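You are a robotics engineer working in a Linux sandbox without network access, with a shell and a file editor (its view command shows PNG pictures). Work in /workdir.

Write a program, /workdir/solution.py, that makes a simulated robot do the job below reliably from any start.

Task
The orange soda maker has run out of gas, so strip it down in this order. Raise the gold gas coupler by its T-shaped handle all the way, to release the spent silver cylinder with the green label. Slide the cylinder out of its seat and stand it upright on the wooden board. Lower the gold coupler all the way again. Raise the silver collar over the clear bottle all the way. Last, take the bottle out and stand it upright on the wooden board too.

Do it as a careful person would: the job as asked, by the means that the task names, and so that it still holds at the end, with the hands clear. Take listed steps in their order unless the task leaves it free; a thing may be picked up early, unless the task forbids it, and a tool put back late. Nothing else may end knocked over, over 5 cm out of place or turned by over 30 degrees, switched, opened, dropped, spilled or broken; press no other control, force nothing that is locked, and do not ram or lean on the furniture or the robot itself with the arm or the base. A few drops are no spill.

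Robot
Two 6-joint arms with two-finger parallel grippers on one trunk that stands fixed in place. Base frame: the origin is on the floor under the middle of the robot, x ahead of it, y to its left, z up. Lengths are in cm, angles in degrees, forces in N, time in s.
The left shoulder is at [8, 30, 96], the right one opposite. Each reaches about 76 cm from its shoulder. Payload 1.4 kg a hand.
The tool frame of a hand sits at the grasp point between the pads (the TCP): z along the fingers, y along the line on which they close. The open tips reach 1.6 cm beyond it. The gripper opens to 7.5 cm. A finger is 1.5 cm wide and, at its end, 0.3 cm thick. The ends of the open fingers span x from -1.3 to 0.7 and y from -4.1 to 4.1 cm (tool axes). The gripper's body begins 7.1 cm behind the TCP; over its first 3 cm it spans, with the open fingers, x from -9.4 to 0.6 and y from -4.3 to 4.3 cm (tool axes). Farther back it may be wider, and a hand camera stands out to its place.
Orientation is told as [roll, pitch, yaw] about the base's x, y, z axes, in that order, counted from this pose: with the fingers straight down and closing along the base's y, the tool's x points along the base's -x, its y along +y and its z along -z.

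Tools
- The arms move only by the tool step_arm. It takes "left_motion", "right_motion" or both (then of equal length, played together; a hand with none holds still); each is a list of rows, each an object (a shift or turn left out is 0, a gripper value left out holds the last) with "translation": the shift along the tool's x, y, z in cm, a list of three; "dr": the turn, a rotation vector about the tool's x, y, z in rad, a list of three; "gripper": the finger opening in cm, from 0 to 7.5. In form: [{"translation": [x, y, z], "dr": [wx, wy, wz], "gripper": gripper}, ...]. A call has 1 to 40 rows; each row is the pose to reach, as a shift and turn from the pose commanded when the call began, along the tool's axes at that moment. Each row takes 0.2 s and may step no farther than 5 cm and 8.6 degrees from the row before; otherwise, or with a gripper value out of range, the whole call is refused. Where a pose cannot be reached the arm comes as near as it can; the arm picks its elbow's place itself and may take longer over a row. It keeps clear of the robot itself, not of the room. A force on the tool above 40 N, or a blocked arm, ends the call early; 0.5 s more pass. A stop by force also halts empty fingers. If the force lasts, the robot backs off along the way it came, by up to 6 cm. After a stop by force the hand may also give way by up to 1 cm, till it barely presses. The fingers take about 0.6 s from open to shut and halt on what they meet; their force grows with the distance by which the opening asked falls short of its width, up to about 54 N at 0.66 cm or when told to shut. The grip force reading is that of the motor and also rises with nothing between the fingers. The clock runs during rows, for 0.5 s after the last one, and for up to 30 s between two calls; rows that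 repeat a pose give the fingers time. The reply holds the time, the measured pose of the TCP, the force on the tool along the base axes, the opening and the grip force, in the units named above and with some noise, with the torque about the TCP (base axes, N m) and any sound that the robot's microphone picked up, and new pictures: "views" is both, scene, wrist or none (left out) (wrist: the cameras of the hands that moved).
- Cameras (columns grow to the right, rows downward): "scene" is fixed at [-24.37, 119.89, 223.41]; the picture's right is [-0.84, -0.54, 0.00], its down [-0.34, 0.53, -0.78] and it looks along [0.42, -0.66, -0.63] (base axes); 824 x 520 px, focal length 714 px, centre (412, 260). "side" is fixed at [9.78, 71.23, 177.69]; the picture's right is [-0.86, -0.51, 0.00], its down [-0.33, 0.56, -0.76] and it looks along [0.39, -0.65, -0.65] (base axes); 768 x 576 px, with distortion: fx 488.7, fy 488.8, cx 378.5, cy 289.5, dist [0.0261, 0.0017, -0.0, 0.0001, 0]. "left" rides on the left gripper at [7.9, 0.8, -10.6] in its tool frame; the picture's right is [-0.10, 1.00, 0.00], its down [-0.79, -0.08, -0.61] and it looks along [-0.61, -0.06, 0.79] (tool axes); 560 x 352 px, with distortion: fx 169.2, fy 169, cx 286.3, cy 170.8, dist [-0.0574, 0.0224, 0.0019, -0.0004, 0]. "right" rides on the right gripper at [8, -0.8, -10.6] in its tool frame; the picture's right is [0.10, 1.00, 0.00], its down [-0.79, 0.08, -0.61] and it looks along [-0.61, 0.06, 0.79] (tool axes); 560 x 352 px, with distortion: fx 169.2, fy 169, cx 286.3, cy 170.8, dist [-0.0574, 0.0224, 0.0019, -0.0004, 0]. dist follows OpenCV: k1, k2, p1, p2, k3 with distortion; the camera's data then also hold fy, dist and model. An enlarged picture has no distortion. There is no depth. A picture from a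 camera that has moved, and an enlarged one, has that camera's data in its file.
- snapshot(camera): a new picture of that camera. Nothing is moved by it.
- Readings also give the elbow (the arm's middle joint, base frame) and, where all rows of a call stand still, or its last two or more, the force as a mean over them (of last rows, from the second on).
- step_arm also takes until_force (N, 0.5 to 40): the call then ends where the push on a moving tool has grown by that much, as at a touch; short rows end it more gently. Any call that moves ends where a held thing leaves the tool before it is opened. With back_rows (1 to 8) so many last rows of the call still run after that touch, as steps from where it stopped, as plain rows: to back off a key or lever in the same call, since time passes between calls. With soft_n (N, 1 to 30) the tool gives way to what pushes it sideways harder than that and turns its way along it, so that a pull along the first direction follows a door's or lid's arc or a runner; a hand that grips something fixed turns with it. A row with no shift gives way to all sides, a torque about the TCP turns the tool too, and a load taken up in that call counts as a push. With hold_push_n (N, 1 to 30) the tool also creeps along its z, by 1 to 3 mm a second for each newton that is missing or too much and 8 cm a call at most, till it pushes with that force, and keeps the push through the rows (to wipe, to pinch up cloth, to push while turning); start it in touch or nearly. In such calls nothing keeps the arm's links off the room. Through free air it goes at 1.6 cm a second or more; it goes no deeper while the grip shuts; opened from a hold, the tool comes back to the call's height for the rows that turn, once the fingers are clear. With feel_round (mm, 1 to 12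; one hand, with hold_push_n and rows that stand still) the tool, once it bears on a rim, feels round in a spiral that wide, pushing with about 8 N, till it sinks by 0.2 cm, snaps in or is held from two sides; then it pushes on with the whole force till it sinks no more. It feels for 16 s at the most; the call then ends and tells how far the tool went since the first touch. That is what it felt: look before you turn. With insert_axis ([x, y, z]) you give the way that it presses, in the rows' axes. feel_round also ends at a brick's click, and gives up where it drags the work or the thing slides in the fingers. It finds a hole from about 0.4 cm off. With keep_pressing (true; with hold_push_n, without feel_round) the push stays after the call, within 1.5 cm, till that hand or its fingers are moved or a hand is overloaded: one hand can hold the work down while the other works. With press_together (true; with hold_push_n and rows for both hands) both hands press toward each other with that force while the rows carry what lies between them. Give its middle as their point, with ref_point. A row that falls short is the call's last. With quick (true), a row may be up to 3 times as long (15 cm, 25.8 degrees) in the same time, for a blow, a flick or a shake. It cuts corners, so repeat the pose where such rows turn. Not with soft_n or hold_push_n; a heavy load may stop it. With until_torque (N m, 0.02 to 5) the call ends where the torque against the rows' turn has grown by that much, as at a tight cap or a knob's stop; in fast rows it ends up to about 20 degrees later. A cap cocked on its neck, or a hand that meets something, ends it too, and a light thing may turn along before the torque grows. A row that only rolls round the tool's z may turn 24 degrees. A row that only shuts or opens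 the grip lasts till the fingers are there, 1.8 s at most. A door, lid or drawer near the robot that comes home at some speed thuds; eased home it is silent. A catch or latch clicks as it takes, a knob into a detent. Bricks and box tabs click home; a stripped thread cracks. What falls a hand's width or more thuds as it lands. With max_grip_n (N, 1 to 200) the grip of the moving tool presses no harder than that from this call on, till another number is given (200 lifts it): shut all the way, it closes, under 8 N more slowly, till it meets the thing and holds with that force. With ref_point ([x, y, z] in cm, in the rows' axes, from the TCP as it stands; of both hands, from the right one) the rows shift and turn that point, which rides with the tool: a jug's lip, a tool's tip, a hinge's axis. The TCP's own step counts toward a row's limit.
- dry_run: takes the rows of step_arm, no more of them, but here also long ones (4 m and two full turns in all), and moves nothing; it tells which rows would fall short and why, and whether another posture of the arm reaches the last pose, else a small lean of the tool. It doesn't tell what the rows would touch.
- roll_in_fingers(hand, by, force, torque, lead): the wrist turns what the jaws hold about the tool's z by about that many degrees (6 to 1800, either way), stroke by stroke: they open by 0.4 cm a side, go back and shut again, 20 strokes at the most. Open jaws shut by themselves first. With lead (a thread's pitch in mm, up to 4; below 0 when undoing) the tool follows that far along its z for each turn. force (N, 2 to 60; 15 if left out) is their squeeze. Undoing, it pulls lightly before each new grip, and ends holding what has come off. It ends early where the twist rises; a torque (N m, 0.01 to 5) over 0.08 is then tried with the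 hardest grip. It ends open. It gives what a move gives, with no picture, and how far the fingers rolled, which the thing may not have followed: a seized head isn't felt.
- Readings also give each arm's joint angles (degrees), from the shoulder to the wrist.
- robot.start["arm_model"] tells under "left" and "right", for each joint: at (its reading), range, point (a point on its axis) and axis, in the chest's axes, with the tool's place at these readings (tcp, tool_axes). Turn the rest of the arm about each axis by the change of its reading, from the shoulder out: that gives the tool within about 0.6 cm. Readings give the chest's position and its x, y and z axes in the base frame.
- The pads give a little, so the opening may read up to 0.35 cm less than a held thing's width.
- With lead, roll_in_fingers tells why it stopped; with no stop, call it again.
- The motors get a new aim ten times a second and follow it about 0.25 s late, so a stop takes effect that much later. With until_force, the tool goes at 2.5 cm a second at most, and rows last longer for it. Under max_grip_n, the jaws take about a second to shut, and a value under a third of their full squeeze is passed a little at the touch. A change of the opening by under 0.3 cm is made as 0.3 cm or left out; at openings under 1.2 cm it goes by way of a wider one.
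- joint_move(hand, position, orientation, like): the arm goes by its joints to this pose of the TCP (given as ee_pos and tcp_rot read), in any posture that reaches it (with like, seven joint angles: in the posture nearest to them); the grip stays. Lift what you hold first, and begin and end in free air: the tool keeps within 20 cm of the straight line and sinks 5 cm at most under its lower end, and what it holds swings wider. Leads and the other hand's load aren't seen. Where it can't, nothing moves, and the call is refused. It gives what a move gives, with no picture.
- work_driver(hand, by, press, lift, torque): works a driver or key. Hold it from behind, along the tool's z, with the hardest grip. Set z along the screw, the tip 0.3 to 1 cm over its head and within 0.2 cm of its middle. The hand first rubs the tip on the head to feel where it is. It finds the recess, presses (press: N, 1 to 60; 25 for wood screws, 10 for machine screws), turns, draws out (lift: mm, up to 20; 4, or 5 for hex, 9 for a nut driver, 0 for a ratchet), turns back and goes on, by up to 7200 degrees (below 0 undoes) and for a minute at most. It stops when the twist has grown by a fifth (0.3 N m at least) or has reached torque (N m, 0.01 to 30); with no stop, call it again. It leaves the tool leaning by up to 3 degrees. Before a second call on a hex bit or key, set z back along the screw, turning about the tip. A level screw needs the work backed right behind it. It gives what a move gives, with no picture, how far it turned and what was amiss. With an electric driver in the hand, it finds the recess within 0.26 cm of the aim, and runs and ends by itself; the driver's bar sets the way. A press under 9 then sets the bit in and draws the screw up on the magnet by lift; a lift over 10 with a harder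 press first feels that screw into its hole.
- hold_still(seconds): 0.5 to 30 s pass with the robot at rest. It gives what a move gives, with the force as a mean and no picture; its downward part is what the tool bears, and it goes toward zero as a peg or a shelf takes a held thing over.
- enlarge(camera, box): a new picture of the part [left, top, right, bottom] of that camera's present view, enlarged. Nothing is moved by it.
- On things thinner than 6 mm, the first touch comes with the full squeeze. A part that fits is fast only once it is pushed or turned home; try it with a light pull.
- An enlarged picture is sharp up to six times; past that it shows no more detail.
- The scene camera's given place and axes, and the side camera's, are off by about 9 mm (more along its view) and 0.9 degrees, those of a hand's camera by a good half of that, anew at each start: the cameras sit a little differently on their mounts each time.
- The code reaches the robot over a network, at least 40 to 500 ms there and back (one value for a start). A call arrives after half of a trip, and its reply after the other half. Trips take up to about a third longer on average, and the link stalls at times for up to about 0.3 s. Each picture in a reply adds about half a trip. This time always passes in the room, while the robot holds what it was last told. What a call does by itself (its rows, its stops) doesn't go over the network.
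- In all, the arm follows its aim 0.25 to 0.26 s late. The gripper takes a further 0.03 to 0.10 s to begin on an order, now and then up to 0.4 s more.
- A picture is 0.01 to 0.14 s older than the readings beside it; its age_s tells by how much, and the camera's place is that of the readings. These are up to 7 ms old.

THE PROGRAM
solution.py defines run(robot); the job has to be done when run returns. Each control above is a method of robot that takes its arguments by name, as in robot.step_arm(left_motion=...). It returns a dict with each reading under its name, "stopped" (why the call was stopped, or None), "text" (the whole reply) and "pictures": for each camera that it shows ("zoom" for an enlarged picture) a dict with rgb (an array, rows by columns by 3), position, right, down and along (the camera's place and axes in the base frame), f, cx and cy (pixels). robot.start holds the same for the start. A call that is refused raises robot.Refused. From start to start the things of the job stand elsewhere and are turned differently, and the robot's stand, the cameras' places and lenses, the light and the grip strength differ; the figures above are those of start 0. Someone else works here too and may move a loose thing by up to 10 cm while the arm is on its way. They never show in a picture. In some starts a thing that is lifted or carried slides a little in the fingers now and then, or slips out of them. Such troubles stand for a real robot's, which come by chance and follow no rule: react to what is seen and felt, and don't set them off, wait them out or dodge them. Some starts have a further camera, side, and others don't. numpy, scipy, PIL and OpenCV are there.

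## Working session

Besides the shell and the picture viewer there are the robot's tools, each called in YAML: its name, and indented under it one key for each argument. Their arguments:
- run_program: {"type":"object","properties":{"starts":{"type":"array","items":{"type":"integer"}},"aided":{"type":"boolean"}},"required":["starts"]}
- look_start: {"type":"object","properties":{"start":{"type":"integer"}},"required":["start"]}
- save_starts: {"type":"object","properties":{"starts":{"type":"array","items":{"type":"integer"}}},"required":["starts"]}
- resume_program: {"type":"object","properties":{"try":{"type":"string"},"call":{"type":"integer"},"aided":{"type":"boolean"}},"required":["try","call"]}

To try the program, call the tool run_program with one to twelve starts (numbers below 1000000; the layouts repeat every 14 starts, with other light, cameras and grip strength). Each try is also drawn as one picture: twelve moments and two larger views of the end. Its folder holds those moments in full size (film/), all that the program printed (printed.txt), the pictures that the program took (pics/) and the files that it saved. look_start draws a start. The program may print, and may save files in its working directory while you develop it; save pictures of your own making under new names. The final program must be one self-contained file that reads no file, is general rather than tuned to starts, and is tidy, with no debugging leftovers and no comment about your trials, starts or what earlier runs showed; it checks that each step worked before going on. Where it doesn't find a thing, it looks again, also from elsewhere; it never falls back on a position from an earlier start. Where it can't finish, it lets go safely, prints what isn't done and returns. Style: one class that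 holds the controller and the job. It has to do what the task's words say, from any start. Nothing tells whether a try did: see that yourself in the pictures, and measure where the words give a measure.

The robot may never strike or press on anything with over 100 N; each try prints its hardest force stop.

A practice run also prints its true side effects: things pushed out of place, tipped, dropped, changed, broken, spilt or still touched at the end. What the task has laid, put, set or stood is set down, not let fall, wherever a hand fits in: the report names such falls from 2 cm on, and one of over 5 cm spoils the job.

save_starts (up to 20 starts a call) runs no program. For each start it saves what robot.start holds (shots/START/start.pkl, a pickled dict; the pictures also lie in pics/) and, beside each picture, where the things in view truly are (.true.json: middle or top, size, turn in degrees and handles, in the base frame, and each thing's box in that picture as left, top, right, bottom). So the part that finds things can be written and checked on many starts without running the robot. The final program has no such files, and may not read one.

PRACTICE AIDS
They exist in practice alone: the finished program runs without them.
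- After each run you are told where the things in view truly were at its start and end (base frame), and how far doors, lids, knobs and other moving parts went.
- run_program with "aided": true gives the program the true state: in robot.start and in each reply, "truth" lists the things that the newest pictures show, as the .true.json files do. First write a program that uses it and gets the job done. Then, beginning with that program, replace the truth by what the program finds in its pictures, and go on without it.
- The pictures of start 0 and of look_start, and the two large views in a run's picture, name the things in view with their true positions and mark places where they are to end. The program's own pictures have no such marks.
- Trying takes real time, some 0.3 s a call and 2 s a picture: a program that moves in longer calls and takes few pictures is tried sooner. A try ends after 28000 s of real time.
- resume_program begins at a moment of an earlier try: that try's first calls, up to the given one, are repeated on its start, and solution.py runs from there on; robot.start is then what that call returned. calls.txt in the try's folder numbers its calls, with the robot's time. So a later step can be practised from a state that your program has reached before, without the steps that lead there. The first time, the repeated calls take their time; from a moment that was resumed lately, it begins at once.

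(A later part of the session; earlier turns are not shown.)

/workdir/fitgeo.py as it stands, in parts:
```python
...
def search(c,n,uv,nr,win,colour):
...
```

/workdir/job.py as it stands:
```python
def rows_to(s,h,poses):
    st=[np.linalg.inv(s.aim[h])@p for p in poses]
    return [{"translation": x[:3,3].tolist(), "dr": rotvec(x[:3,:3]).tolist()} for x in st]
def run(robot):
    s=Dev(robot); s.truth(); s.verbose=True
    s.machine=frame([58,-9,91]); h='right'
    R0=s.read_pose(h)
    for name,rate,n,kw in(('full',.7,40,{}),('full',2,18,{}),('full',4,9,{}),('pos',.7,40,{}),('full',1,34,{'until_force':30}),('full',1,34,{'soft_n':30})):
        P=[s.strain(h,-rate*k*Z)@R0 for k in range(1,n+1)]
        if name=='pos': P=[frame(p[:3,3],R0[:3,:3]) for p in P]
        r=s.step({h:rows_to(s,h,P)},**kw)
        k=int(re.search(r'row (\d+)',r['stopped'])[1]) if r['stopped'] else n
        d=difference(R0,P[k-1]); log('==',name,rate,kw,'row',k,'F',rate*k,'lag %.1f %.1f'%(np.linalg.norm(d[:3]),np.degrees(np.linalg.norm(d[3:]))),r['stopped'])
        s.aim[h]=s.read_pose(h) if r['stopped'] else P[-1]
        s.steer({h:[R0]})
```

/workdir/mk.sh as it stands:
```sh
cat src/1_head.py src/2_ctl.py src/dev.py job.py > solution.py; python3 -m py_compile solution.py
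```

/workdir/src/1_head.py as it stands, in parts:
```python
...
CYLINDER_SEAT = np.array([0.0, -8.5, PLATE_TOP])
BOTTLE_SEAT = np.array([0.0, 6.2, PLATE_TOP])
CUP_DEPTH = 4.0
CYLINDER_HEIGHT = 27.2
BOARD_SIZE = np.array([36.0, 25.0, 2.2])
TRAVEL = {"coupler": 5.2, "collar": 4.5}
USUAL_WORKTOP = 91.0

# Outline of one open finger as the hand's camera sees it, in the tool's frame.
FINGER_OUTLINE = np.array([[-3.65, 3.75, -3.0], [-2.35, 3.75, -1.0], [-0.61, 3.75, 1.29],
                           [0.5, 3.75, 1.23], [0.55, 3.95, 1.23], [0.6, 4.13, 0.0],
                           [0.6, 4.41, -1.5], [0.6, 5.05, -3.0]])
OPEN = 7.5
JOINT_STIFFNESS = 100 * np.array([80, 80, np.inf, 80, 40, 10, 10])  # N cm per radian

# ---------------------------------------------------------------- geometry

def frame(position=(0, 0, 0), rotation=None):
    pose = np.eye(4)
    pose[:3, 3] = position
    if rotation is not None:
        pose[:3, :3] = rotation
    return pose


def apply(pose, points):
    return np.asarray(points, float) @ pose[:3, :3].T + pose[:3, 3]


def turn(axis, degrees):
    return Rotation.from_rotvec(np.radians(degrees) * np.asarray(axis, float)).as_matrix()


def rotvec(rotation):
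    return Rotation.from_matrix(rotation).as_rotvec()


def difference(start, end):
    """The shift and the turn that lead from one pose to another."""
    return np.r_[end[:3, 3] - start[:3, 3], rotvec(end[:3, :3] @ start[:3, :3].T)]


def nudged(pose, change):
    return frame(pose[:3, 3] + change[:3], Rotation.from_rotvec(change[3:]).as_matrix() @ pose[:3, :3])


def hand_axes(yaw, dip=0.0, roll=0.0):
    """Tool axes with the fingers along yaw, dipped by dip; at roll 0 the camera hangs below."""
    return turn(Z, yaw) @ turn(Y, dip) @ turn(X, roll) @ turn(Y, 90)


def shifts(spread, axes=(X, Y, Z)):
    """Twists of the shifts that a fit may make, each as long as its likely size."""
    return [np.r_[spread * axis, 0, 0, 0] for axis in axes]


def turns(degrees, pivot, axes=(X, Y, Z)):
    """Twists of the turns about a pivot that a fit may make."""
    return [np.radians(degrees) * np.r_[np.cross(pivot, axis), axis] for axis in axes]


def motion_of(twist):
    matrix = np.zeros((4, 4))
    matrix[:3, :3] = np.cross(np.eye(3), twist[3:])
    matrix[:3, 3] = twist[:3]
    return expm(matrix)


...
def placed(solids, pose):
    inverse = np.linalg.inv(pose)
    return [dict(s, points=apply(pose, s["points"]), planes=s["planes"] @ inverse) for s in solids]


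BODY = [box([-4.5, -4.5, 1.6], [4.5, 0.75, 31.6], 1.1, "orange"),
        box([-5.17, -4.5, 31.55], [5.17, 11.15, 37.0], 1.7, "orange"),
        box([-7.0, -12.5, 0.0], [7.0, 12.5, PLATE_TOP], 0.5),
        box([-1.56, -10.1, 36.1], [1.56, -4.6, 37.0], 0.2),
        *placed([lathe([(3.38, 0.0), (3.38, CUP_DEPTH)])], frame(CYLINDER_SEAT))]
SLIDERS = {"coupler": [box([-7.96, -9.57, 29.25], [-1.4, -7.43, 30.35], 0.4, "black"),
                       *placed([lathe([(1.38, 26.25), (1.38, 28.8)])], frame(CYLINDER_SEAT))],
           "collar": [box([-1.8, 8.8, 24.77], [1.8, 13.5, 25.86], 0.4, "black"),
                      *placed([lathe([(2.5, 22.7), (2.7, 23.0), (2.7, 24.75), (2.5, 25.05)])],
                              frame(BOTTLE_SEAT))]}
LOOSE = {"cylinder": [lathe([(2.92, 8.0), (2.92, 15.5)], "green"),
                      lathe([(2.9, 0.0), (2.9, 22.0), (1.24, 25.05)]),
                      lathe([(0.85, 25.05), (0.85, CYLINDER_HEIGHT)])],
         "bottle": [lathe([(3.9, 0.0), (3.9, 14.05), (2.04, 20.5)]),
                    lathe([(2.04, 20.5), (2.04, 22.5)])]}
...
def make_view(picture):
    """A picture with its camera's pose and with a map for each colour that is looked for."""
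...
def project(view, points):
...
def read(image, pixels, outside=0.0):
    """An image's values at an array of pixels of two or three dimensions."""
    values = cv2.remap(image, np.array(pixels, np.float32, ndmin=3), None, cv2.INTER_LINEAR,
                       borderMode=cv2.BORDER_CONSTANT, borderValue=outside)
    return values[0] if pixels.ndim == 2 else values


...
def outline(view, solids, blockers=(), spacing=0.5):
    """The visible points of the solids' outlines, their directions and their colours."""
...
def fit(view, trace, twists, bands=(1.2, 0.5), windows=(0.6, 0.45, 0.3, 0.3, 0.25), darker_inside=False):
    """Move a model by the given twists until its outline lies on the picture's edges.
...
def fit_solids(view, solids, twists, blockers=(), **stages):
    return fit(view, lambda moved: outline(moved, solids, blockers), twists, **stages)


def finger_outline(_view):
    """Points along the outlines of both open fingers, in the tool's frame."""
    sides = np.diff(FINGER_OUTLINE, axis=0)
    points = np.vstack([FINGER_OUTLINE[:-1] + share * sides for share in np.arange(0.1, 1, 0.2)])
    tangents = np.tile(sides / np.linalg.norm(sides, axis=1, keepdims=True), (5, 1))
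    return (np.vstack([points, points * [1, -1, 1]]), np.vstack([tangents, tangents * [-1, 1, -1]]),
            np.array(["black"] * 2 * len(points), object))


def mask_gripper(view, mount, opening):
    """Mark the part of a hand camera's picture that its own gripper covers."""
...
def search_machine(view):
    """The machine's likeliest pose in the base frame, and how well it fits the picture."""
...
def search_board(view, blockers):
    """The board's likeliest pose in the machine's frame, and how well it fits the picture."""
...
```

View /workdir/a.png

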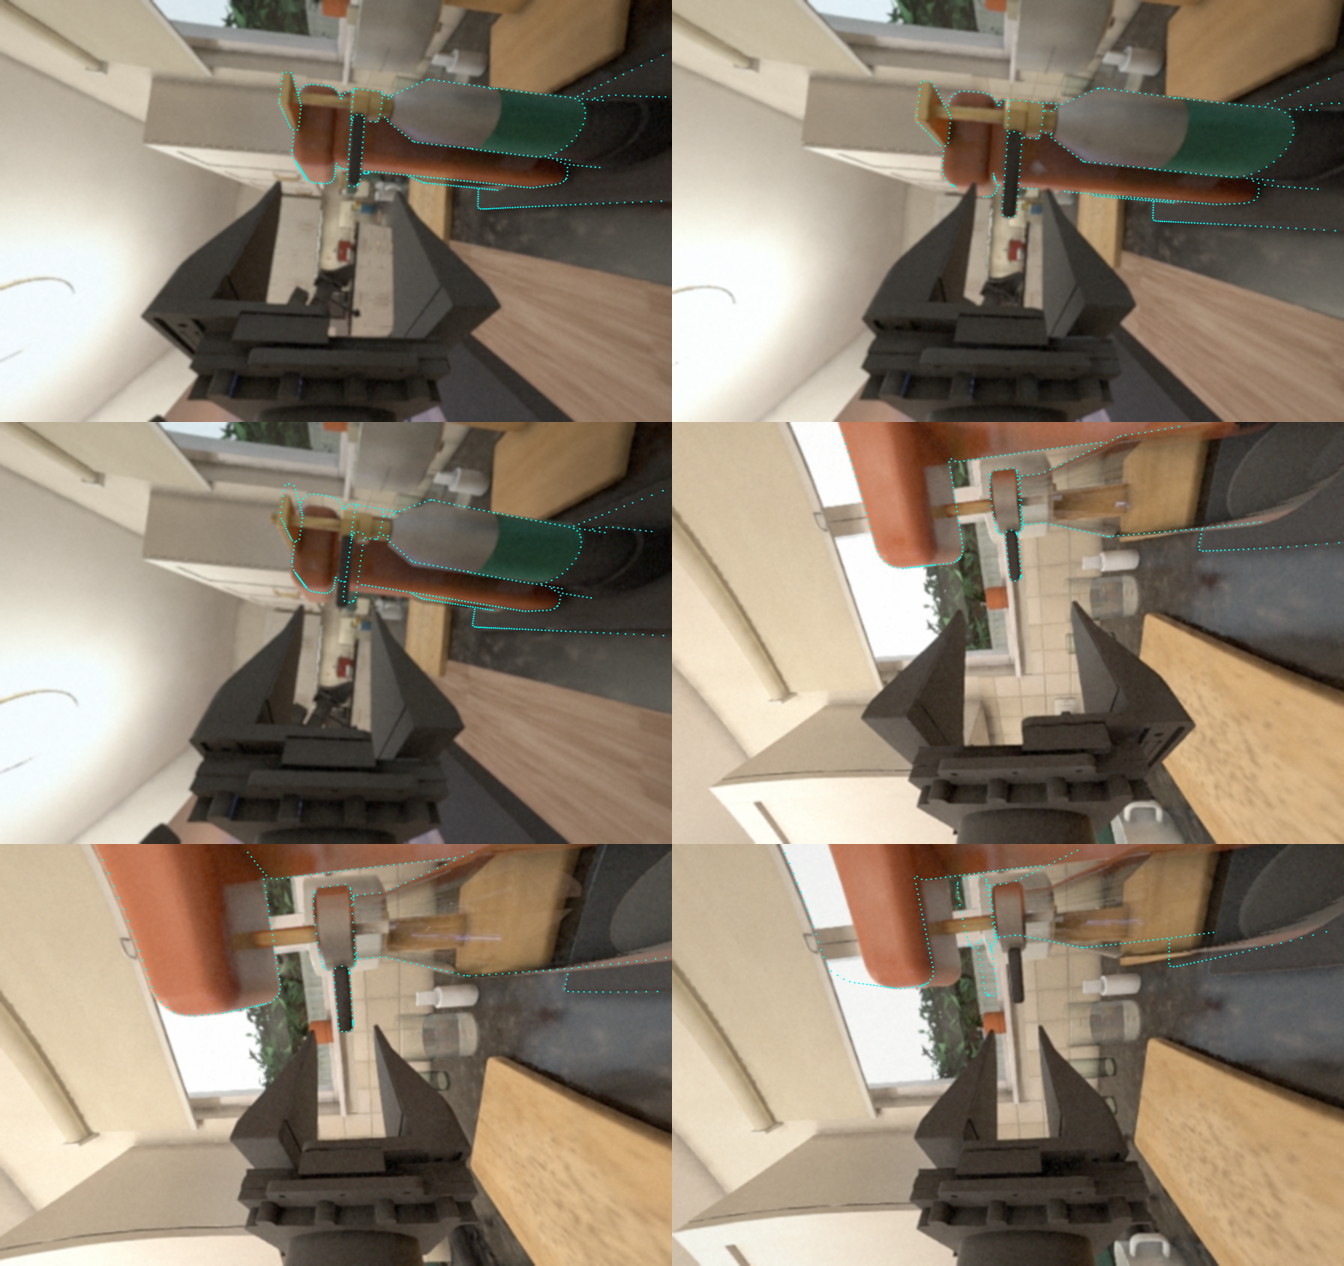

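```bash
cd /workdir && cp src/2_ctl.py src/2_ctl_old.py && python3 - <<'E'
s=open('src/1_head.py').read()
s=s.replace('''USUAL_WORKTOP = 91.0
''','''USUAL_WORKTOP = 91.0
WIDTH = {"coupler": 1.15, "collar": 1.15, "column": 5.25, "cylinder": 5.8, "bottle": 4.05}
GRASP_HEIGHT = {"cylinder": 14.4, "bottle": 21.2}
SQUEEZE = {"bottle": 25}
''')
open('src/1_head.py','w').write(s)
E
cat > src/2_ctl.py <<'E'


# ---------------------------------------------------------------- the controller and the job

class SodaMakerJob:
    SIDE = {"left": 1, "right": -1}
    # For each slider: the hand that works it, and its grasp on the handle when the slider is down.
    HANDLE = {"coupler": ("right", frame([-4.4, -8.5, 29.8], hand_axes(55, 0, -90))),
              "collar": ("left", frame([0.0, 12.4, 25.3], hand_axes(-55, 0, 90)))}
    COLUMN_GRASP = frame([-3.2, -1.75, 12.5], hand_axes(0))

    def __init__(self, robot):
        self.robot = robot
        self.reading = dict(robot.start)
        self.aim = {hand: self.read_pose(hand) for hand in self.SIDE}
        self.error = {hand: (np.zeros(3), np.eye(3)) for hand in self.SIDE}
        self.mount = {hand: self.calibrate(hand) for hand in self.SIDE}
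        self.machine = np.eye(4)
        self.board = None
        self.raised = {"coupler": 0.0, "collar": 0.0}
        self.standing = {"cylinder": CYLINDER_SEAT, "bottle": BOTTLE_SEAT}
        self.held = {}

    # ------------------------------------------------------------ where the hands are

    def read_pose(self, hand):
        angles = Rotation.from_euler("xyz", self.reading[hand + "_tcp_rot"], degrees=True)
        return frame(self.reading[hand + "_ee_pos"], angles.as_matrix() @ np.diag([-1, 1, -1]))

    def pose(self, hand):
        """The hand's pose in the machine's frame, freed of the error that its camera last saw."""
        told = self.read_pose(hand)
        offset, twist = self.error[hand]
        return np.linalg.inv(self.machine) @ frame(told[:3, 3] + offset, told[:3, :3] @ twist)

    def correct(self, hand, true_pose):
        told, true = self.read_pose(hand), self.machine @ true_pose
        self.error[hand] = (true[:3, 3] - told[:3, 3], told[:3, :3].T @ true[:3, :3])

    def told_pose(self, hand, pose):
        """What the hand's readings will be at a pose in the machine's frame."""
        true = self.machine @ pose
        offset, twist = self.error[hand]
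        return frame(true[:3, 3] - offset, true[:3, :3] @ twist.T)

    def shoulder(self, hand):
        """The arm's first joint in the machine's frame."""
        point = np.add(self.robot.start["arm_model"][hand]["point"][0], self.reading["chest position"])
        return apply(np.linalg.inv(self.machine), point)

    def joint_twists(self, hand, angles):
        """Each joint's twist per degree, and the arm's whole motion from its model's posture."""
        model, motion, twists = self.robot.start["arm_model"][hand], np.eye(4), []
        for point, axis, zero, angle in zip(model["point"], model["axis"], model["at"], angles):
            point = apply(motion, np.add(point, self.reading["chest position"]))
            twists.append(turns(1, point, [motion[:3, :3] @ axis])[0])
            motion = motion_of((angle - zero) * twists[-1]) @ motion
        return np.array(twists), motion

    def strain(self, hand, force):
        """The motion from the tool to the aim at which the soft joints press with this force."""
        angles = np.array(self.reading[hand + "_joint angles"])
        twists, motion = self.joint_twists(hand, angles)
        torques = np.degrees(twists) @ np.r_[force, np.cross(self.read_pose(hand)[:3, 3], force)]
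        strained = self.joint_twists(hand, angles + np.degrees(torques / JOINT_STIFFNESS))[1]
        return strained @ np.linalg.inv(motion)

    # ------------------------------------------------------------ moving

    def step(self, rows, **options):
        reply = self.robot.step_arm(**{hand + "_motion": rows[hand] for hand in rows}, **options)
        self.reading.update(reply)
        return reply

    def steer(self, routes, pace=3.0, spin=7.0):
        """Lead the aim of one hand, or of both in step, through poses in the base frame."""
        paths = {hand: [self.aim[hand]] for hand in routes}
        for goals in zip(*routes.values()):
            legs = [difference(paths[hand][-1], goal) for hand, goal in zip(routes, goals)]
            count = 1 + int(max(max(np.linalg.norm(leg[:3]) / pace, np.linalg.norm(leg[3:]) / np.radians(spin))
                                for leg in legs))
            for path, leg in zip(paths.values(), legs):
                path += [nudged(path[-1], leg * k / count) for k in range(1, count + 1)]
        for first in range(1, len(next(iter(paths.values()))), 40):
            rows = {hand: [row(np.linalg.inv(self.aim[hand]) @ pose) for pose in path[first:first + 40]]
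                    for hand, path in paths.items()}
            reply = self.step(rows)
            short = re.search(r"as far as the arm can: row (\d+)", reply["text"])
            for hand, path in paths.items():
                done = int(short[1]) - 1 if short else len(rows[hand])
                self.aim[hand] = self.read_pose(hand) if reply["stopped"] else path[first - 1 + done]
            if short or reply["stopped"]:
                raise Setback(reply["stopped"] or "a pose was out of reach")

    def travel(self, hand, *poses, **speeds):
        """Move through poses in the machine's frame, making up for the hand's present lag."""
        lag = difference(self.read_pose(hand), self.aim[hand])
        self.steer({hand: [nudged(self.told_pose(hand, pose), lag) for pose in poses]}, **speeds)

    def reach(self, hand, *poses, **speeds):
        """Travel, then take up what friction and load still leave between the hand and its goal."""
        self.travel(hand, *poses, **speeds)
        for _ in range(3):
            miss = difference(self.pose(hand), poses[-1])
            if np.linalg.norm(miss[:3]) < 0.2 and np.linalg.norm(miss[3:]) < np.radians(1.2):
                break
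            self.travel(hand, poses[-1], pace=1.0)

    def bear(self, hand, line, force):
        """Pull upward with a force, on the vertical through a pose; returns how far the hand rose."""
        goal, before = self.told_pose(hand, line), self.read_pose(hand)[2, 3]
        goal[2, 3] = before
        self.steer({hand: [self.strain(hand, force * Z) @ goal]}, pace=0.7, spin=2.0)
        return self.read_pose(hand)[2, 3] - before

    def load(self, hand):
        """The weight that the hand bears, judged by its sag."""
        pose = self.read_pose(hand)
        return (self.aim[hand] - pose)[2, 3] / (self.strain(hand, Z) @ pose - pose)[2, 3]

    def set_fingers(self, hand, opening, force=200):
        self.step({hand: [{"gripper": opening}]}, max_grip_n=force)
        return self.reading[hand + "_grip_width"]

    def park_pose(self, hand):
        """A pose clear of the worktop, from which the hand's camera overlooks the job."""
        side = self.SIDE[hand]
        return frame([30, 35 * side, 114], hand_axes(-20 * side, 38))

    def park(self, hand):
        self.travel(hand, np.linalg.inv(self.machine) @ self.park_pose(hand))

    def let_go(self, hand, opening=OPEN, distance=10.0):
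        self.set_fingers(hand, opening)
        self.held.pop(hand, None)
        self.travel(hand, self.pose(hand) @ frame(-distance * Z), pace=1.5)

    # ------------------------------------------------------------ seeing

    def calibrate(self, hand):
        """Where the hand's camera truly sits on the tool, from the sight of the open fingers."""
        view = make_view(self.robot.start["pictures"][hand])
        view["pose"] = np.linalg.inv(self.read_pose(hand)) @ view["pose"]
        twists = shifts(0.5) + turns(0.25, view["pose"][:3, 3])
        motion, _ = fit(view, finger_outline, twists, bands=(0.3, 0.15),
                        windows=(0.25, 0.2, 0.1, 0.1), darker_inside=True)
        return np.linalg.inv(motion) @ view["pose"]

    def hand_view(self, hand):
        view = make_view(self.step({hand: [{}]}, views="wrist")["pictures"][hand])
        view["pose"] = self.pose(hand) @ self.mount[hand]
        mask_gripper(view, self.mount[hand], self.reading[hand + "_grip_width"])
        return view

    def fixed_views(self):
        for camera in ("scene", "side"):
            if camera in self.robot.start["pictures"]:
                yield make_view(self.robot.snapshot(camera=camera)["pictures"][camera])

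    def scene(self, without=None):
        """The solids of all that stands in a known place."""
        solids = list(BODY)
        for name, height in self.raised.items():
            if name != without:
                solids += placed(SLIDERS[name], frame(height * Z))
        for name, foot in self.standing.items():
            if name != without:
                solids += placed(LOOSE[name], frame(foot))
        return solids

    def locate(self, hand, spread=0.8, degrees=2.5, without=None, solids=None):
        """Correct the hand's pose by its camera's view of the machine, or of other solids."""
        view, pose = self.hand_view(hand), self.pose(hand)
        twists = shifts(spread) + turns(degrees, pose[:3, 3])
        motion, share = best_fit(view, solids or self.scene(without), twists)
        if share < GOOD_FIT:
            raise Setback(f"the {hand} hand's camera does not see things where they were")
        self.correct(hand, np.linalg.inv(motion) @ pose)
        view["pose"] = self.pose(hand) @ self.mount[hand]
        return view

    def find_machine(self):
        pose, quality = max((search_machine(view) for view in self.fixed_views()), key=lambda found: found[1])
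        self.machine = frame(pose[:3, 3], turn(Z, np.degrees(rotvec(pose[:3, :3])[2])))
        for hand in self.SIDE:
            self.error[hand] = (np.zeros(3), self.error[hand][1])

    def find_board(self):
        view = self.locate("left", 1.5, 3.0)
        self.board, quality = search_board(view, self.scene())
        return quality

    def find_slider(self, hand, name):
        """See how far a slider is raised."""
        view, results = self.locate(hand, without=name), []
        for guess in np.linspace(0, TRAVEL[name], 7):
            motion, share = fit_solids(view, placed(SLIDERS[name], frame(guess * Z)), shifts(0.5, [Z]),
                                       self.scene(name), bands=())
            results.append((share, guess + motion[2, 3]))
        self.raised[name] = float(np.clip(max(results)[1], 0, TRAVEL[name]))

    def find_held(self, hand):
        """See how the held thing sits in the fingers."""
        name, seat = self.held[hand]
        view, pose = self.hand_view(hand), self.pose(hand)
        up, closing, ahead = pose[:3, :3].T
        twists = (shifts(0.8, [up]) + shifts(0.3, [ahead]) + shifts(0.15, [closing])
                  + turns(4, pose[:3, 3], [closing]) + turns(1.5, pose[:3, 3], [ahead]))
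        motion, share = best_fit(view, placed(LOOSE[name], pose @ seat), twists)
        if share > GOOD_FIT:
            self.held[hand] = (name, np.linalg.inv(pose) @ motion @ pose @ seat)
        return view, share

    # ------------------------------------------------------------ skills

    def overview(self, hand):
        """Take the hand's bearings from a place where its camera sees the whole machine."""
        side = self.SIDE[hand]
        self.travel(hand, frame([-21, 17 * side - 2, 20], hand_axes(-28 * side, 25)))
        self.locate(hand, 2.0, 3.5)

    def grasp(self, hand, name, goal, opening, stops, solids=None):
        """Go in along the fingers, looking at each of the stops on the way, and shut them."""
        self.set_fingers(hand, opening)
        for distance in stops:
            self.reach(hand, goal @ frame(-distance * Z))
            self.locate(hand, solids=solids)
        self.reach(hand, goal @ frame(-4 * Z), pace=2.0)
        self.reach(hand, goal, pace=1.0)
        if abs(self.set_fingers(hand, 0, SQUEEZE.get(name, 200)) - WIDTH[name]) > 0.5:
            raise Setback(f"the fingers missed the {name}")

    def drive(self, hand, name, way, helper):
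        """Drive the gripped slider a way up or down to its stop, by ever firmer strokes.

        The pull slants through the machine's foot, and a helper presses the machine down as hard.
        """
        sense, handle = np.sign(way), self.pose(hand)[:3, 3]
        pull = sense * self.machine[:3, :3] @ (handle * [0.5, 0.5, 1] / handle[2])
        start = {each: self.read_pose(each) for each in self.SIDE}
        force, gone = 6.0, 0.0
        while force < 35:
            shares = [0.25, 0.5, 0.75, 1, 1, 1, 1, 0.75, 0.5, 0.25, 0]
            routes = {hand: [self.strain(hand, (3 + share * (force - 3)) * pull)
                             @ frame(sense * (gone + 1.5 * share) * Z) @ start[hand] for share in shares]}
            if helper:
                routes[helper] = [self.strain(helper, -(4 + share * (force - 3)) * Z) @ start[helper]
                                  for share in shares]
            self.steer(routes, pace=4.5, spin=8.0)
            gain = sense * (self.read_pose(hand) - start[hand])[2, 3] - gone
            gone += gain
            if gain < 0.15 and gone > abs(way) - 0.5:
                break
            if gain < 1.0:
                force += 3
        self.steer({each: [self.read_pose(each)] for each in routes}, pace=1.5)

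    def move_slider(self, name, height):
        """Raise or lower a slider by its handle, and see that it got there."""
        hand, grasp = self.HANDLE[name]
        helper = next(other for other in self.SIDE if other != hand) if height > 0 else None
        if helper:
            self.overview(helper)
            self.grasp(helper, "column", self.COLUMN_GRASP, 7.2, [12])
        self.overview(hand)
        self.grasp(hand, name, frame(self.raised[name] * Z) @ grasp, 3.6, [10, 5])
        self.drive(hand, name, height - self.raised[name], helper)
        self.let_go(hand, 3.0, 8.0)
        self.find_slider(hand, name)
        if helper:
            self.let_go(helper, 7.2, 13.0)
            self.park(helper)
        if abs(self.raised[name] - height) > 0.3:
            raise Setback(f"the {name} stopped short")

    def pick(self, hand, name, yaw, opening, stops, solids=None):
        """Grasp a standing thing and take up its weight."""
        foot = self.standing[name]
        self.grasp(hand, name, frame(foot + GRASP_HEIGHT[name] * Z, hand_axes(yaw)), opening, stops, solids)
        line = self.pose(hand)
        self.held[hand] = (name, np.linalg.inv(line) @ frame(np.r_[line[:2, 3], foot[2]]))
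        del self.standing[name]
        for force in np.arange(1.5, 20, 1.2):
            if self.bear(hand, line, force) > 0.3:
                return
        raise Setback(f"the {name} does not come loose")

    def holding_pose(self, hand, foot, yaw=None):
        """The hand's pose that has the held thing upright with its foot at a place."""
        seat = self.held[hand][1]
        ahead = seat[2, :3] if yaw is not None else None
        now = self.pose(hand)[:3, 2]
        yaw = np.degrees(np.arctan2(now[1], now[0])) if yaw is None else yaw
        own_yaw = np.degrees(np.arctan2(seat[2, 1], seat[2, 0]))
        return frame(foot, turn(Z, yaw - own_yaw)) @ np.linalg.inv(seat)

    def facing(self, hand, place):
        """The yaw at which the hand points from its shoulder to a place."""
        x, y, _ = place - self.shoulder(hand)
        return np.degrees(np.arctan2(y, x))

    def carry(self, hand, place, yaw=None):
        """Carry the held thing upright to a place, in stages that keep its sag made up."""
        start, end = self.pose(hand), self.holding_pose(hand, place, yaw)
        way = difference(start, end)
        count = 1 + int(np.linalg.norm(way[:3]) / 9)
        for k in range(1, count):
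            self.travel(hand, nudged(start, way * k / count), pace=1.5, spin=4.0)
        self.reach(hand, end, pace=1.5, spin=4.0)

    def set_down(self, hand, place):
        """Lower the held thing until what lies below bears it, and let go."""
        name = self.held[hand][0]
        self.carry(hand, place + 1.0 * Z)
        line, force = self.holding_pose(hand, place), self.load(hand) - 1.0
        for _ in range(16):
            if self.bear(hand, line, force) > -0.25:
                if force < -1:
                    break
                force -= 1.5
        self.bear(hand, line, -0.5)
        self.let_go(hand, distance=11.0)
        self.standing[name] = place

    def board_places(self, margin):
        """Places on the board that keep a margin from its edges."""
        xs, ys = (np.linspace(margin - half, half - margin, 21) for half in BOARD_SIZE[:2] / 2)
        return apply(self.board, [[x, y, BOARD_SIZE[2]] for x in xs for y in ys])

    def radius(self, hand, places):
        return np.linalg.norm((places - self.shoulder(hand))[..., :2], axis=-1)

    # ------------------------------------------------------------ the job

    def prepare(self):
        self.steer({hand: [frame([30, 30 * side, 100], hand_axes(0, 90)), self.park_pose(hand)]
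                    for hand, side in self.SIDE.items()})
        self.find_machine()

    def unseat_cylinder(self):
        """Lift the cylinder clear of its cup, swing its foot out and draw its valve from the coupler."""
        hand, yaw = "right", 55
        self.travel(hand, frame([-15, -19, 24], hand_axes(45, 10, -45)))
        self.pick(hand, "cylinder", yaw, OPEN, [13, 7])
        lifted = CYLINDER_SEAT + (CUP_DEPTH + 0.7) * Z
        self.carry(hand, lifted, yaw)
        start, valve = self.holding_pose(hand, lifted, yaw), lifted + CYLINDER_HEIGHT * Z
        swings = [motion_of(turns(angle, valve, [start[:3, 1]])[0]) @ start for angle in (5, 10, 15)]
        self.travel(hand, *swings, pace=0.7, spin=2.0)
        self.travel(hand, frame(-2.0 * Z) @ swings[-1], pace=0.7)
        self.carry(hand, np.r_[(CYLINDER_SEAT - 9 * start[:3, 2])[:2], 4.0], yaw)

    def stand_cylinder(self):
        self.find_board()
        self.unseat_cylinder()
        hand = "right"
        self.find_held(hand)
        places = self.board_places(5.0)
        places = places[places[:, 0] > -12]
        radius = self.radius(hand, places)
        place = places[np.argmin(np.maximum(radius, 66) + 0.1 * np.linalg.norm(places - self.board[:3, 3], axis=1))]
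        for y in (-12, 12):
            way_point = np.array([-10.5, y, 4.0])
            self.carry(hand, way_point, self.facing(hand, way_point))
        self.find_held(hand)
        self.carry(hand, place + 1.8 * Z, self.facing(hand, place))
        self.set_down(hand, place)
        self.travel(hand, frame([-21, -5, 20], hand_axes(25, 15)))
        self.park(hand)
        hand = "left"
        self.find_board()
        self.pick(hand, "cylinder", self.facing(hand, place), OPEN, [13, 7], placed(LOOSE["cylinder"], frame(place)))
        self.carry(hand, place + 1.5 * Z)
        places = self.board_places(6.0)
        places = places[(self.radius(hand, places) < 66) & (places[:, 1] < 44)]
        place = places[np.argmax(places[:, 1] + 0.5 * places[:, 0])]
        self.find_held(hand)
        self.carry(hand, place + 1.5 * Z, self.facing(hand, place))
        self.set_down(hand, place)
        self.park(hand)
        self.find_board()

    def stand_bottle(self):
        hand = "left"
        self.overview(hand)
        self.pick(hand, "bottle", -10, 6.0, [12, 6])
        self.carry(hand, BOTTLE_SEAT + 1.2 * Z)
        self.carry(hand, BOTTLE_SEAT + [-8.0, 5.0, 1.2])
        self.find_held(hand)
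        places = self.board_places(7.0)
        place = places[np.argmin(np.linalg.norm(places - [-5, 26, 0], axis=1))]
        self.carry(hand, BOTTLE_SEAT + [-9.0, 6.0, 2.6])
        self.carry(hand, place + 2.0 * Z, self.facing(hand, place))
        self.set_down(hand, place)
        self.park(hand)
        self.find_board()

    def run(self):
        self.prepare()
        self.move_slider("coupler", TRAVEL["coupler"])
        self.stand_cylinder()
        self.move_slider("coupler", 0.0)
        self.move_slider("collar", TRAVEL["collar"])
        self.stand_bottle()
E
python3 - <<'E'
s=open('/workdir/src/1_head.py').read()
s=s.replace('''def hand_axes(''','''def row(step):
    return {"translation": step[:3, 3].tolist(), "dr": rotvec(step[:3, :3]).tolist()}


def hand_axes(''')
s=s.replace('''def finger_outline(''','''def best_fit(view, solids, twists, blockers=()):
    """The best of the fits that begin with a wide, a narrow and no search for the colours."""
    return max((fit_solids(view, solids, twists, blockers, bands=bands) for bands in ((), (0.5,), (1.2, 0.5))),
               key=lambda result: result[1])


def finger_outline(''')
s=s.replace('''

# ---------------------------------------------------------------- geometry''','''GOOD_FIT = 0.45


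class Setback(Exception):
    """A step did not go as planned and has to be begun anew."""


# ---------------------------------------------------------------- geometry''')
open('/workdir/src/1_head.py','w').write(s)
E
cat > src/dev.py <<'E'


# ======================= development only
import pickle, time, traceback
np.set_printoptions(precision=2, suppress=True, linewidth=190)
_LOG = open('log.txt', 'w')
def log(*a, **k):
    print(*a, file=_LOG, flush=True, **k)
def ypr(R): return Rotation.from_matrix(R @ turn(Y, 90).T).as_euler('ZYX', degrees=True).round(1)
def draw(view, solids, name):
    im = np.clip(np.exp(view['log']) - 15, 0, 255); im = (255 * (im / 255) ** .7).astype(np.uint8)
    im = cv2.resize(im, None, fx=2, fy=2, interpolation=cv2.INTER_CUBIC)
    P = outline(view, solids)[0]
    if len(P):
        for u, v in (project(view, P) * 2 + .5): cv2.circle(im, (int(u * 16), int(v * 16)), 12, (0, 255, 255), -1, cv2.LINE_AA, 4)
    cv2.imwrite(name, im[:, :, ::-1], [cv2.IMWRITE_JPEG_QUALITY, 85])
_best_fit = best_fit
JOB = []
def best_fit(view, solids, twists, blockers=()):
    t = time.process_time(); motion, share = _best_fit(view, solids, twists, blockers); s = JOB[0]; s.fits += 1
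    eye = view['pose'][:3, 3] + 13 * view['pose'][:3, 2]
    name = 'fit%03d_%02d' % (s.n, s.fits)
    log('   %s share %.2f moved' % (name, share), (apply(motion, eye) - eye).round(1), np.degrees(rotvec(motion[:3, :3])).round(1), '%.1fs' % (time.process_time() - t))
    draw(view, placed(solids, motion), name + '.jpg')
    pickle.dump(dict(pic=s.pic, pose=view['pose'], clear=view['clear'] > 0, solids=solids, twists=twists, blockers=blockers, motion=motion, share=share), open(name + '.pkl', 'wb'))
    return motion, share
class Dev(SodaMakerJob):
    n = 0; fits = 0; T = {}; pic = None
    def __init__(s, robot):
        JOB.append(s); super().__init__(robot); s.truth()
    def truth(s):
        t = s.reading.get('truth')
        if t: s.T.update({x['name']: x for x in (t if isinstance(t, list) else t['things'])})
        return s.T
    def tru(s):
        T = s.truth()
        if 'soda maker' not in T: return ''
        m = np.array(T['soda maker']['centre']) - 18.5 * Z
        f = lambda n, h: '%st%s' % ((np.array(T[n]['centre']) - m - h * Z).round(1), T[n].get('tilt')) if n in T else ''
        return '| m%st%s y%s cp %s col %s cyl%s bot%s' % (m[:2].round(1), T['soda maker']['tilt'], round(T['soda maker']['yaw'] % 360 - 180), T.get('gas coupler', {}).get('now'), T.get('soda maker collar', {}).get('now'), f('gas cylinder', 13.6), f('soda bottle', 11.25))
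    def step(s, rows, **o):
        r = super().step(rows, **o); s.n += 1
        if r.get('pictures'): s.pic = next(iter(r['pictures'].values()))
        extra = [l[:250] for l in r['text'].split('\n') if not l.startswith(('time', 'left_', 'right_', 'chest', 'stopped', 'stops so', 'truth')) and 'joints allow' not in l and l.strip()]
        for hand in rows:
            P = s.pose(hand); last = rows[hand][-1]
            lag = difference(s.read_pose(hand), s.aim[hand] @ frame(last.get('translation', [0, 0, 0]), Rotation.from_rotvec(last.get('dr', [0, 0, 0])).as_matrix()))
            log('%d %.0fs %s n%d' % (s.n, r['time'], hand[0], len(rows[hand])), P[:3, 3].round(1), ypr(P[:3, :3]).round().astype(int), 'lag', lag[:3].round(1), 'F%s w%.2f' % (np.array(r[hand + '_ft_force']).round().astype(int), r[hand + '_grip_width']), ('!! %s %s' % (r['stopped'] or '', extra or '')) if r['stopped'] or extra else '', s.tru())
        return r
    def find_board(s, *a, **k):
        q = super().find_board(*a, **k); T = s.T.get('wooden board'); b = s.board
        log('   board', b[:2, 3], round(np.degrees(np.arctan2(b[1, 0], b[0, 0])) % 180), q, (np.array(T['centre']) - s.T['soda maker']['centre'])[:2] if T else '', T['yaw'] % 180 if T else '')
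        return q
def _trace(name):
    f = getattr(SodaMakerJob, name)
    def g(s, *a, **k):
        log('>>', name, *[x.round(1) if isinstance(x, np.ndarray) and x.ndim == 1 else x for x in a if isinstance(x, (str, float, int)) or (isinstance(x, np.ndarray) and x.ndim == 1)], '@%d' % s.n)
        try: r = f(s, *a, **k)
        except Setback as e: log('!! setback in', name, e); raise
        if name == 'find_slider': log('   raised', s.raised, s.tru())
        if name == 'find_machine': log('   machine', s.machine[:3, 3], np.degrees(rotvec(s.machine[:3, :3]))[2], s.tru())
        if name in ('set_down', 'pick', 'drive'): log('   done', name, s.tru())
        return r
    setattr(Dev, name, g)
for _n in ('grasp', 'drive', 'pick', 'set_down', 'find_slider', 'find_machine', 'find_held', 'unseat_cylinder', 'move_slider'): _trace(_n)
def run(robot):
    try: Dev(robot).run()
    except Exception: log('!!', traceback.format_exc())
E
echo 'cat src/1_head.py src/2_ctl.py src/dev.py > solution.py; python3 -m py_compile solution.py' > mk.sh; sh mk.sh
cat > lg.sh <<'E'
# usage: lg.sh dir [grep pattern] [width]
grep -E "${2:-.}" $1/log.txt | sed 's/  */ /g; s/\[ /[/g; s/ \]/]/g; s/\. / /g; s/\.\]/]/g; s/np.float64//g' | cut -c1-${3:-200}
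E
```

```text
(no output)
```

run_program:
  starts: [1]
  aided: true

```text
start 1: the program ran to its end; ended at 154 s after 87 calls; force stops 0; side effects: soda gas is still touched; picture: runs/012_start1/film.png
truly, at the start (base frame, cm): gas coupler middle [55.7, -17.5, 121.3], slid to -0.0 (shut 0.0, open 5.2); gas cylinder middle [58.0, -17.5, 106.2], turned 180.0 degrees; wooden board middle [56.6, 26.9, 92.1], turned 179.0 degrees; soda maker collar middle [58.0, -1.6, 116.6], slid to 4.5 (shut 0.0, open 4.5); soda bottle middle [58.0, -2.8, 103.8], turned 180.0 degrees; dish cloth middle [53.2, -53.2, 91.1], its own corners [[43.8, -43.4, 91.1], [43.3, -62.1, 91.1], [62.1, -62.7, 91.1], [62.6, -44.1, 91.1]], 100% lying open; cutlery drawer middle [65.7, 23.0, 77.1], slid to 0.0 (shut 0.0, open 41.0); candle drawer middle [65.4, -42.0, 76.9], slid to 0.0 (shut 0.0, open 41.0); ice drawer middle [68.0, -43.0, 95.5], slid to 0.0 (shut 0.0, open 14.0); soda maker middle [58.0, -9.0, 109.5], turned 180.0 degrees; ice button middle [62.5, -37.0, 113.0], slid to -0.0 (shut 0.0, open 0.2); milk jug middle [60.3, 52.1, 96.0], turned -80.0 degrees; wrapping drawer middle [65.7, 23.0, 61.2], slid to 0.0 (shut 0.0, open 41.0)
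truly, at the end (base frame, cm): gas coupler middle [55.4, -18.1, 126.5], slid to 5.2 (shut 0.0, open 5.2); gas cylinder middle [46.2, -21.6, 104.8], turned 137.0 degrees; wooden board middle [56.6, 26.9, 92.1], turned 179.0 degrees; soda maker collar middle [57.8, -2.2, 116.6], slid to 4.5 (shut 0.0, open 4.5); soda bottle middle [57.8, -3.5, 103.8], turned 180.0 degrees; soda maker middle [57.7, -9.7, 109.5], turned 180.0 degrees; ice button middle [62.5, -37.0, 113.0], slid to -0.0 (shut 0.0, open 0.2); fizz button middle [57.8, -4.7, 128.3], slid to -0.0 (shut 0.0, open 0.2); ice drawer middle [68.0, -43.0, 95.5], slid to 0.0 (shut 0.0, open 14.0); ice maker middle [79.0, -43.0, 104.5], turned -90.0 degrees; dish cloth middle [53.2, -53.2, 91.1], its own corners [[43.8, -43.4, 91.1], [43.3, -62.1, 91.1], [62.1, -62.7, 91.1], [62.6, -44.1, 91.1]], 100% lying open; old filter cartridge middle [78.0, -8.0, 116.9], turned -90.0 degrees; water filter middle [78.5, -8.0, 106.0], turned -90.0 degrees; milk jug middle [60.3, 52.1, 96.0], turned -80.0 degrees; candle drawer middle [65.4, -42.0, 76.9], slid to 0.0 (shut 0.0, open 41.0)
truly, parts that move: gas coupler slides from 0 (shut) to 52 (open) mm: -0 at the start, -0 to 52 on the way, 52 at the end; soda maker collar slides from 0 (shut) to 45 (open) mm: 45 at the start, 45 to 45 on the way, 45 at the end; cutlery drawer slides from 0 (shut) to 410 (open) mm: 0 at the start, 0 to 0 on the way, 0 at the end; candle drawer slides from 0 (shut) to 410 (open) mm: 0 at the start, 0 to 0 on the way, 0 at the end; ice drawer slides from 0 (shut) to 140 (open) mm: 0 at the start, 0 to 0 on the way, 0 at the end; ice button slides from 0 (shut) to 2 (open) mm: -0 at the start, -0 to -0 on the way, -0 at the end; wrapping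 drawer slides from 0 (shut) to 410 (open) mm: 0 at the start, 0 to 0 on the way, 0 at the end; fizz button slides from 0 (shut) to 2 (open) mm: -0 at the start, -0 to -0 on the way, -0 at the end
```

```bash
cd /workdir && sh lg.sh runs/012_start1 '^[^0-9]|!!' 220
```

```text
>> find_machine @1
 machine [57.1 -10.26 90.65] -1.4650148659644984 | m[58 -9]t0 y0 cp -0.0 col 4.5 cyl[0 -8.5 1.6]t0 bot[0 6.2 1.5]t0
>> move_slider coupler 5.2 @1
 fit003_01 share 0.62 moved [1.1 0.9 1.9] [-0.4 2.1 0.4] 0.3s
>> grasp left column 7.2 @3
 fit007_02 share 0.70 moved [0 -0 -0.6] [-0.6 -0.7 1.2] 0.3s
 fit013_03 share 0.56 moved [2.1 1.4 1.1] [1.7 4 0.4] 0.3s
>> grasp right coupler 3.6 @13
 fit017_04 share 0.63 moved [-0.1 -0.5 -1.6] [1.1 0.1 4.7] 0.2s
 fit022_05 share 0.65 moved [-0 0.3 0] [-0.4 0.3 -0.3] 0.2s
>> drive right coupler 5.2 left @26
 done drive | m[57.8 -9.7]t0 y0 cp 5.2 col 4.5 cyl[-0.1 -8.5 1.6]t0 bot[0 6.2 1.7]t0
>> find_slider right coupler @38
 fit039_06 share 0.64 moved [-0.5 -1.4 -0.1] [1.4 -0.7 0.2] 0.2s
 raised {'coupler': 5.192621354606965, 'collar': 0.0} | m[57.8 -9.7]t0 y0 cp 5.2 col 4.5 cyl[-0.1 -8.5 1.6]t0 bot[0 6.2 1.5]t0
 fit043_07 share 0.64 moved [-1 -0.9 -0.4] [0.4 -1.3 -0.9] 0.2s
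 board [-1.71 36.4] 179 0.7266717529296876 [-1.2 36.6] 179.0
>> unseat_cylinder @43
>> pick right cylinder 55 7.5 @44
>> grasp right cylinder 7.5 @44
 fit048_08 share 0.56 moved [-0.3 0.4 0.8] [-2.1 1.4 0.6] 0.3s
 fit050_09 share 0.62 moved [-0.1 0.2 -0] [0.3 -0.1 0.2] 0.2s
 done pick | m[57.7 -9.7]t0 y0 cp 5.19 col 4.5 cyl[0 -8.6 2.4]t1 bot[0.1 6.2 1.5]t0
>> find_held right @80
 fit081_10 share 0.92 moved [-0 0 0.1] [0.9 -1.2 -0] 0.1s
85 154s r n1 [-11 -12.1 14.5] [13 10 0] lag [0.4 0.1 14.6] F[0 0 -1] w5.76 !! stopped in row 1 (right hand): the arm was blocked; the commanded pose is now the measured one | m[57.7 -9.7]t0 y0 cp 5.2 col 4.5 cyl[-11.5 -1
!! Traceback (most recent call last):
 File "solution.py", line 862, in run
 try: Dev(robot).run()
 ~~~~~~~~~~~~~~^^
 File "solution.py", line 792, in run
 self.stand_cylinder()
 ~~~~~~~~~~~~~~~~~~~^^
 File "solution.py", line 755, in stand_cylinder
 self.carry(hand, way_point, self.facing(hand, way_point))
 ~~~~~~~~~~^^^^^^^^^^^^^^^^^^^^^^^^^^^^^^^^^^^^^^^^^^^^^^^
 File "solution.py", line 700, in carry
 self.reach(hand, end, pace=1.5, spin=4.0)
 ~~~~~~~~~~^^^^^^^^^^^^^^^^^^^^^^^^^^^^^^^
 File "solution.py", line 498, in reach
 self.travel(hand, poses[-1], pace=1.0)
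 ~~~~~~~~~~~^^^^^^^^^^^^^^^^^^^^^^^^^^^
 File "solution.py", line 489, in travel
 self.steer({hand: [nudged(self.told_pose(hand, pose), lag) for pose in poses]}, **speeds)
 ~~~~~~~~~~^^^^^^^^^^^^^^^^^^^^^^^^^^^^^^^^^^^^^^^^^^^^^^^^^^^^^^^^^^^^^^^^^^^^^^^^^^^^^^^
 File "solution.py", line 484, in steer
 raise Setback(reply["stopped"] or "a pose was out of reach")
<run_path>.Setback: stopped in row 1 (right hand): the arm was blocked; the commanded pose is now the measured one
```

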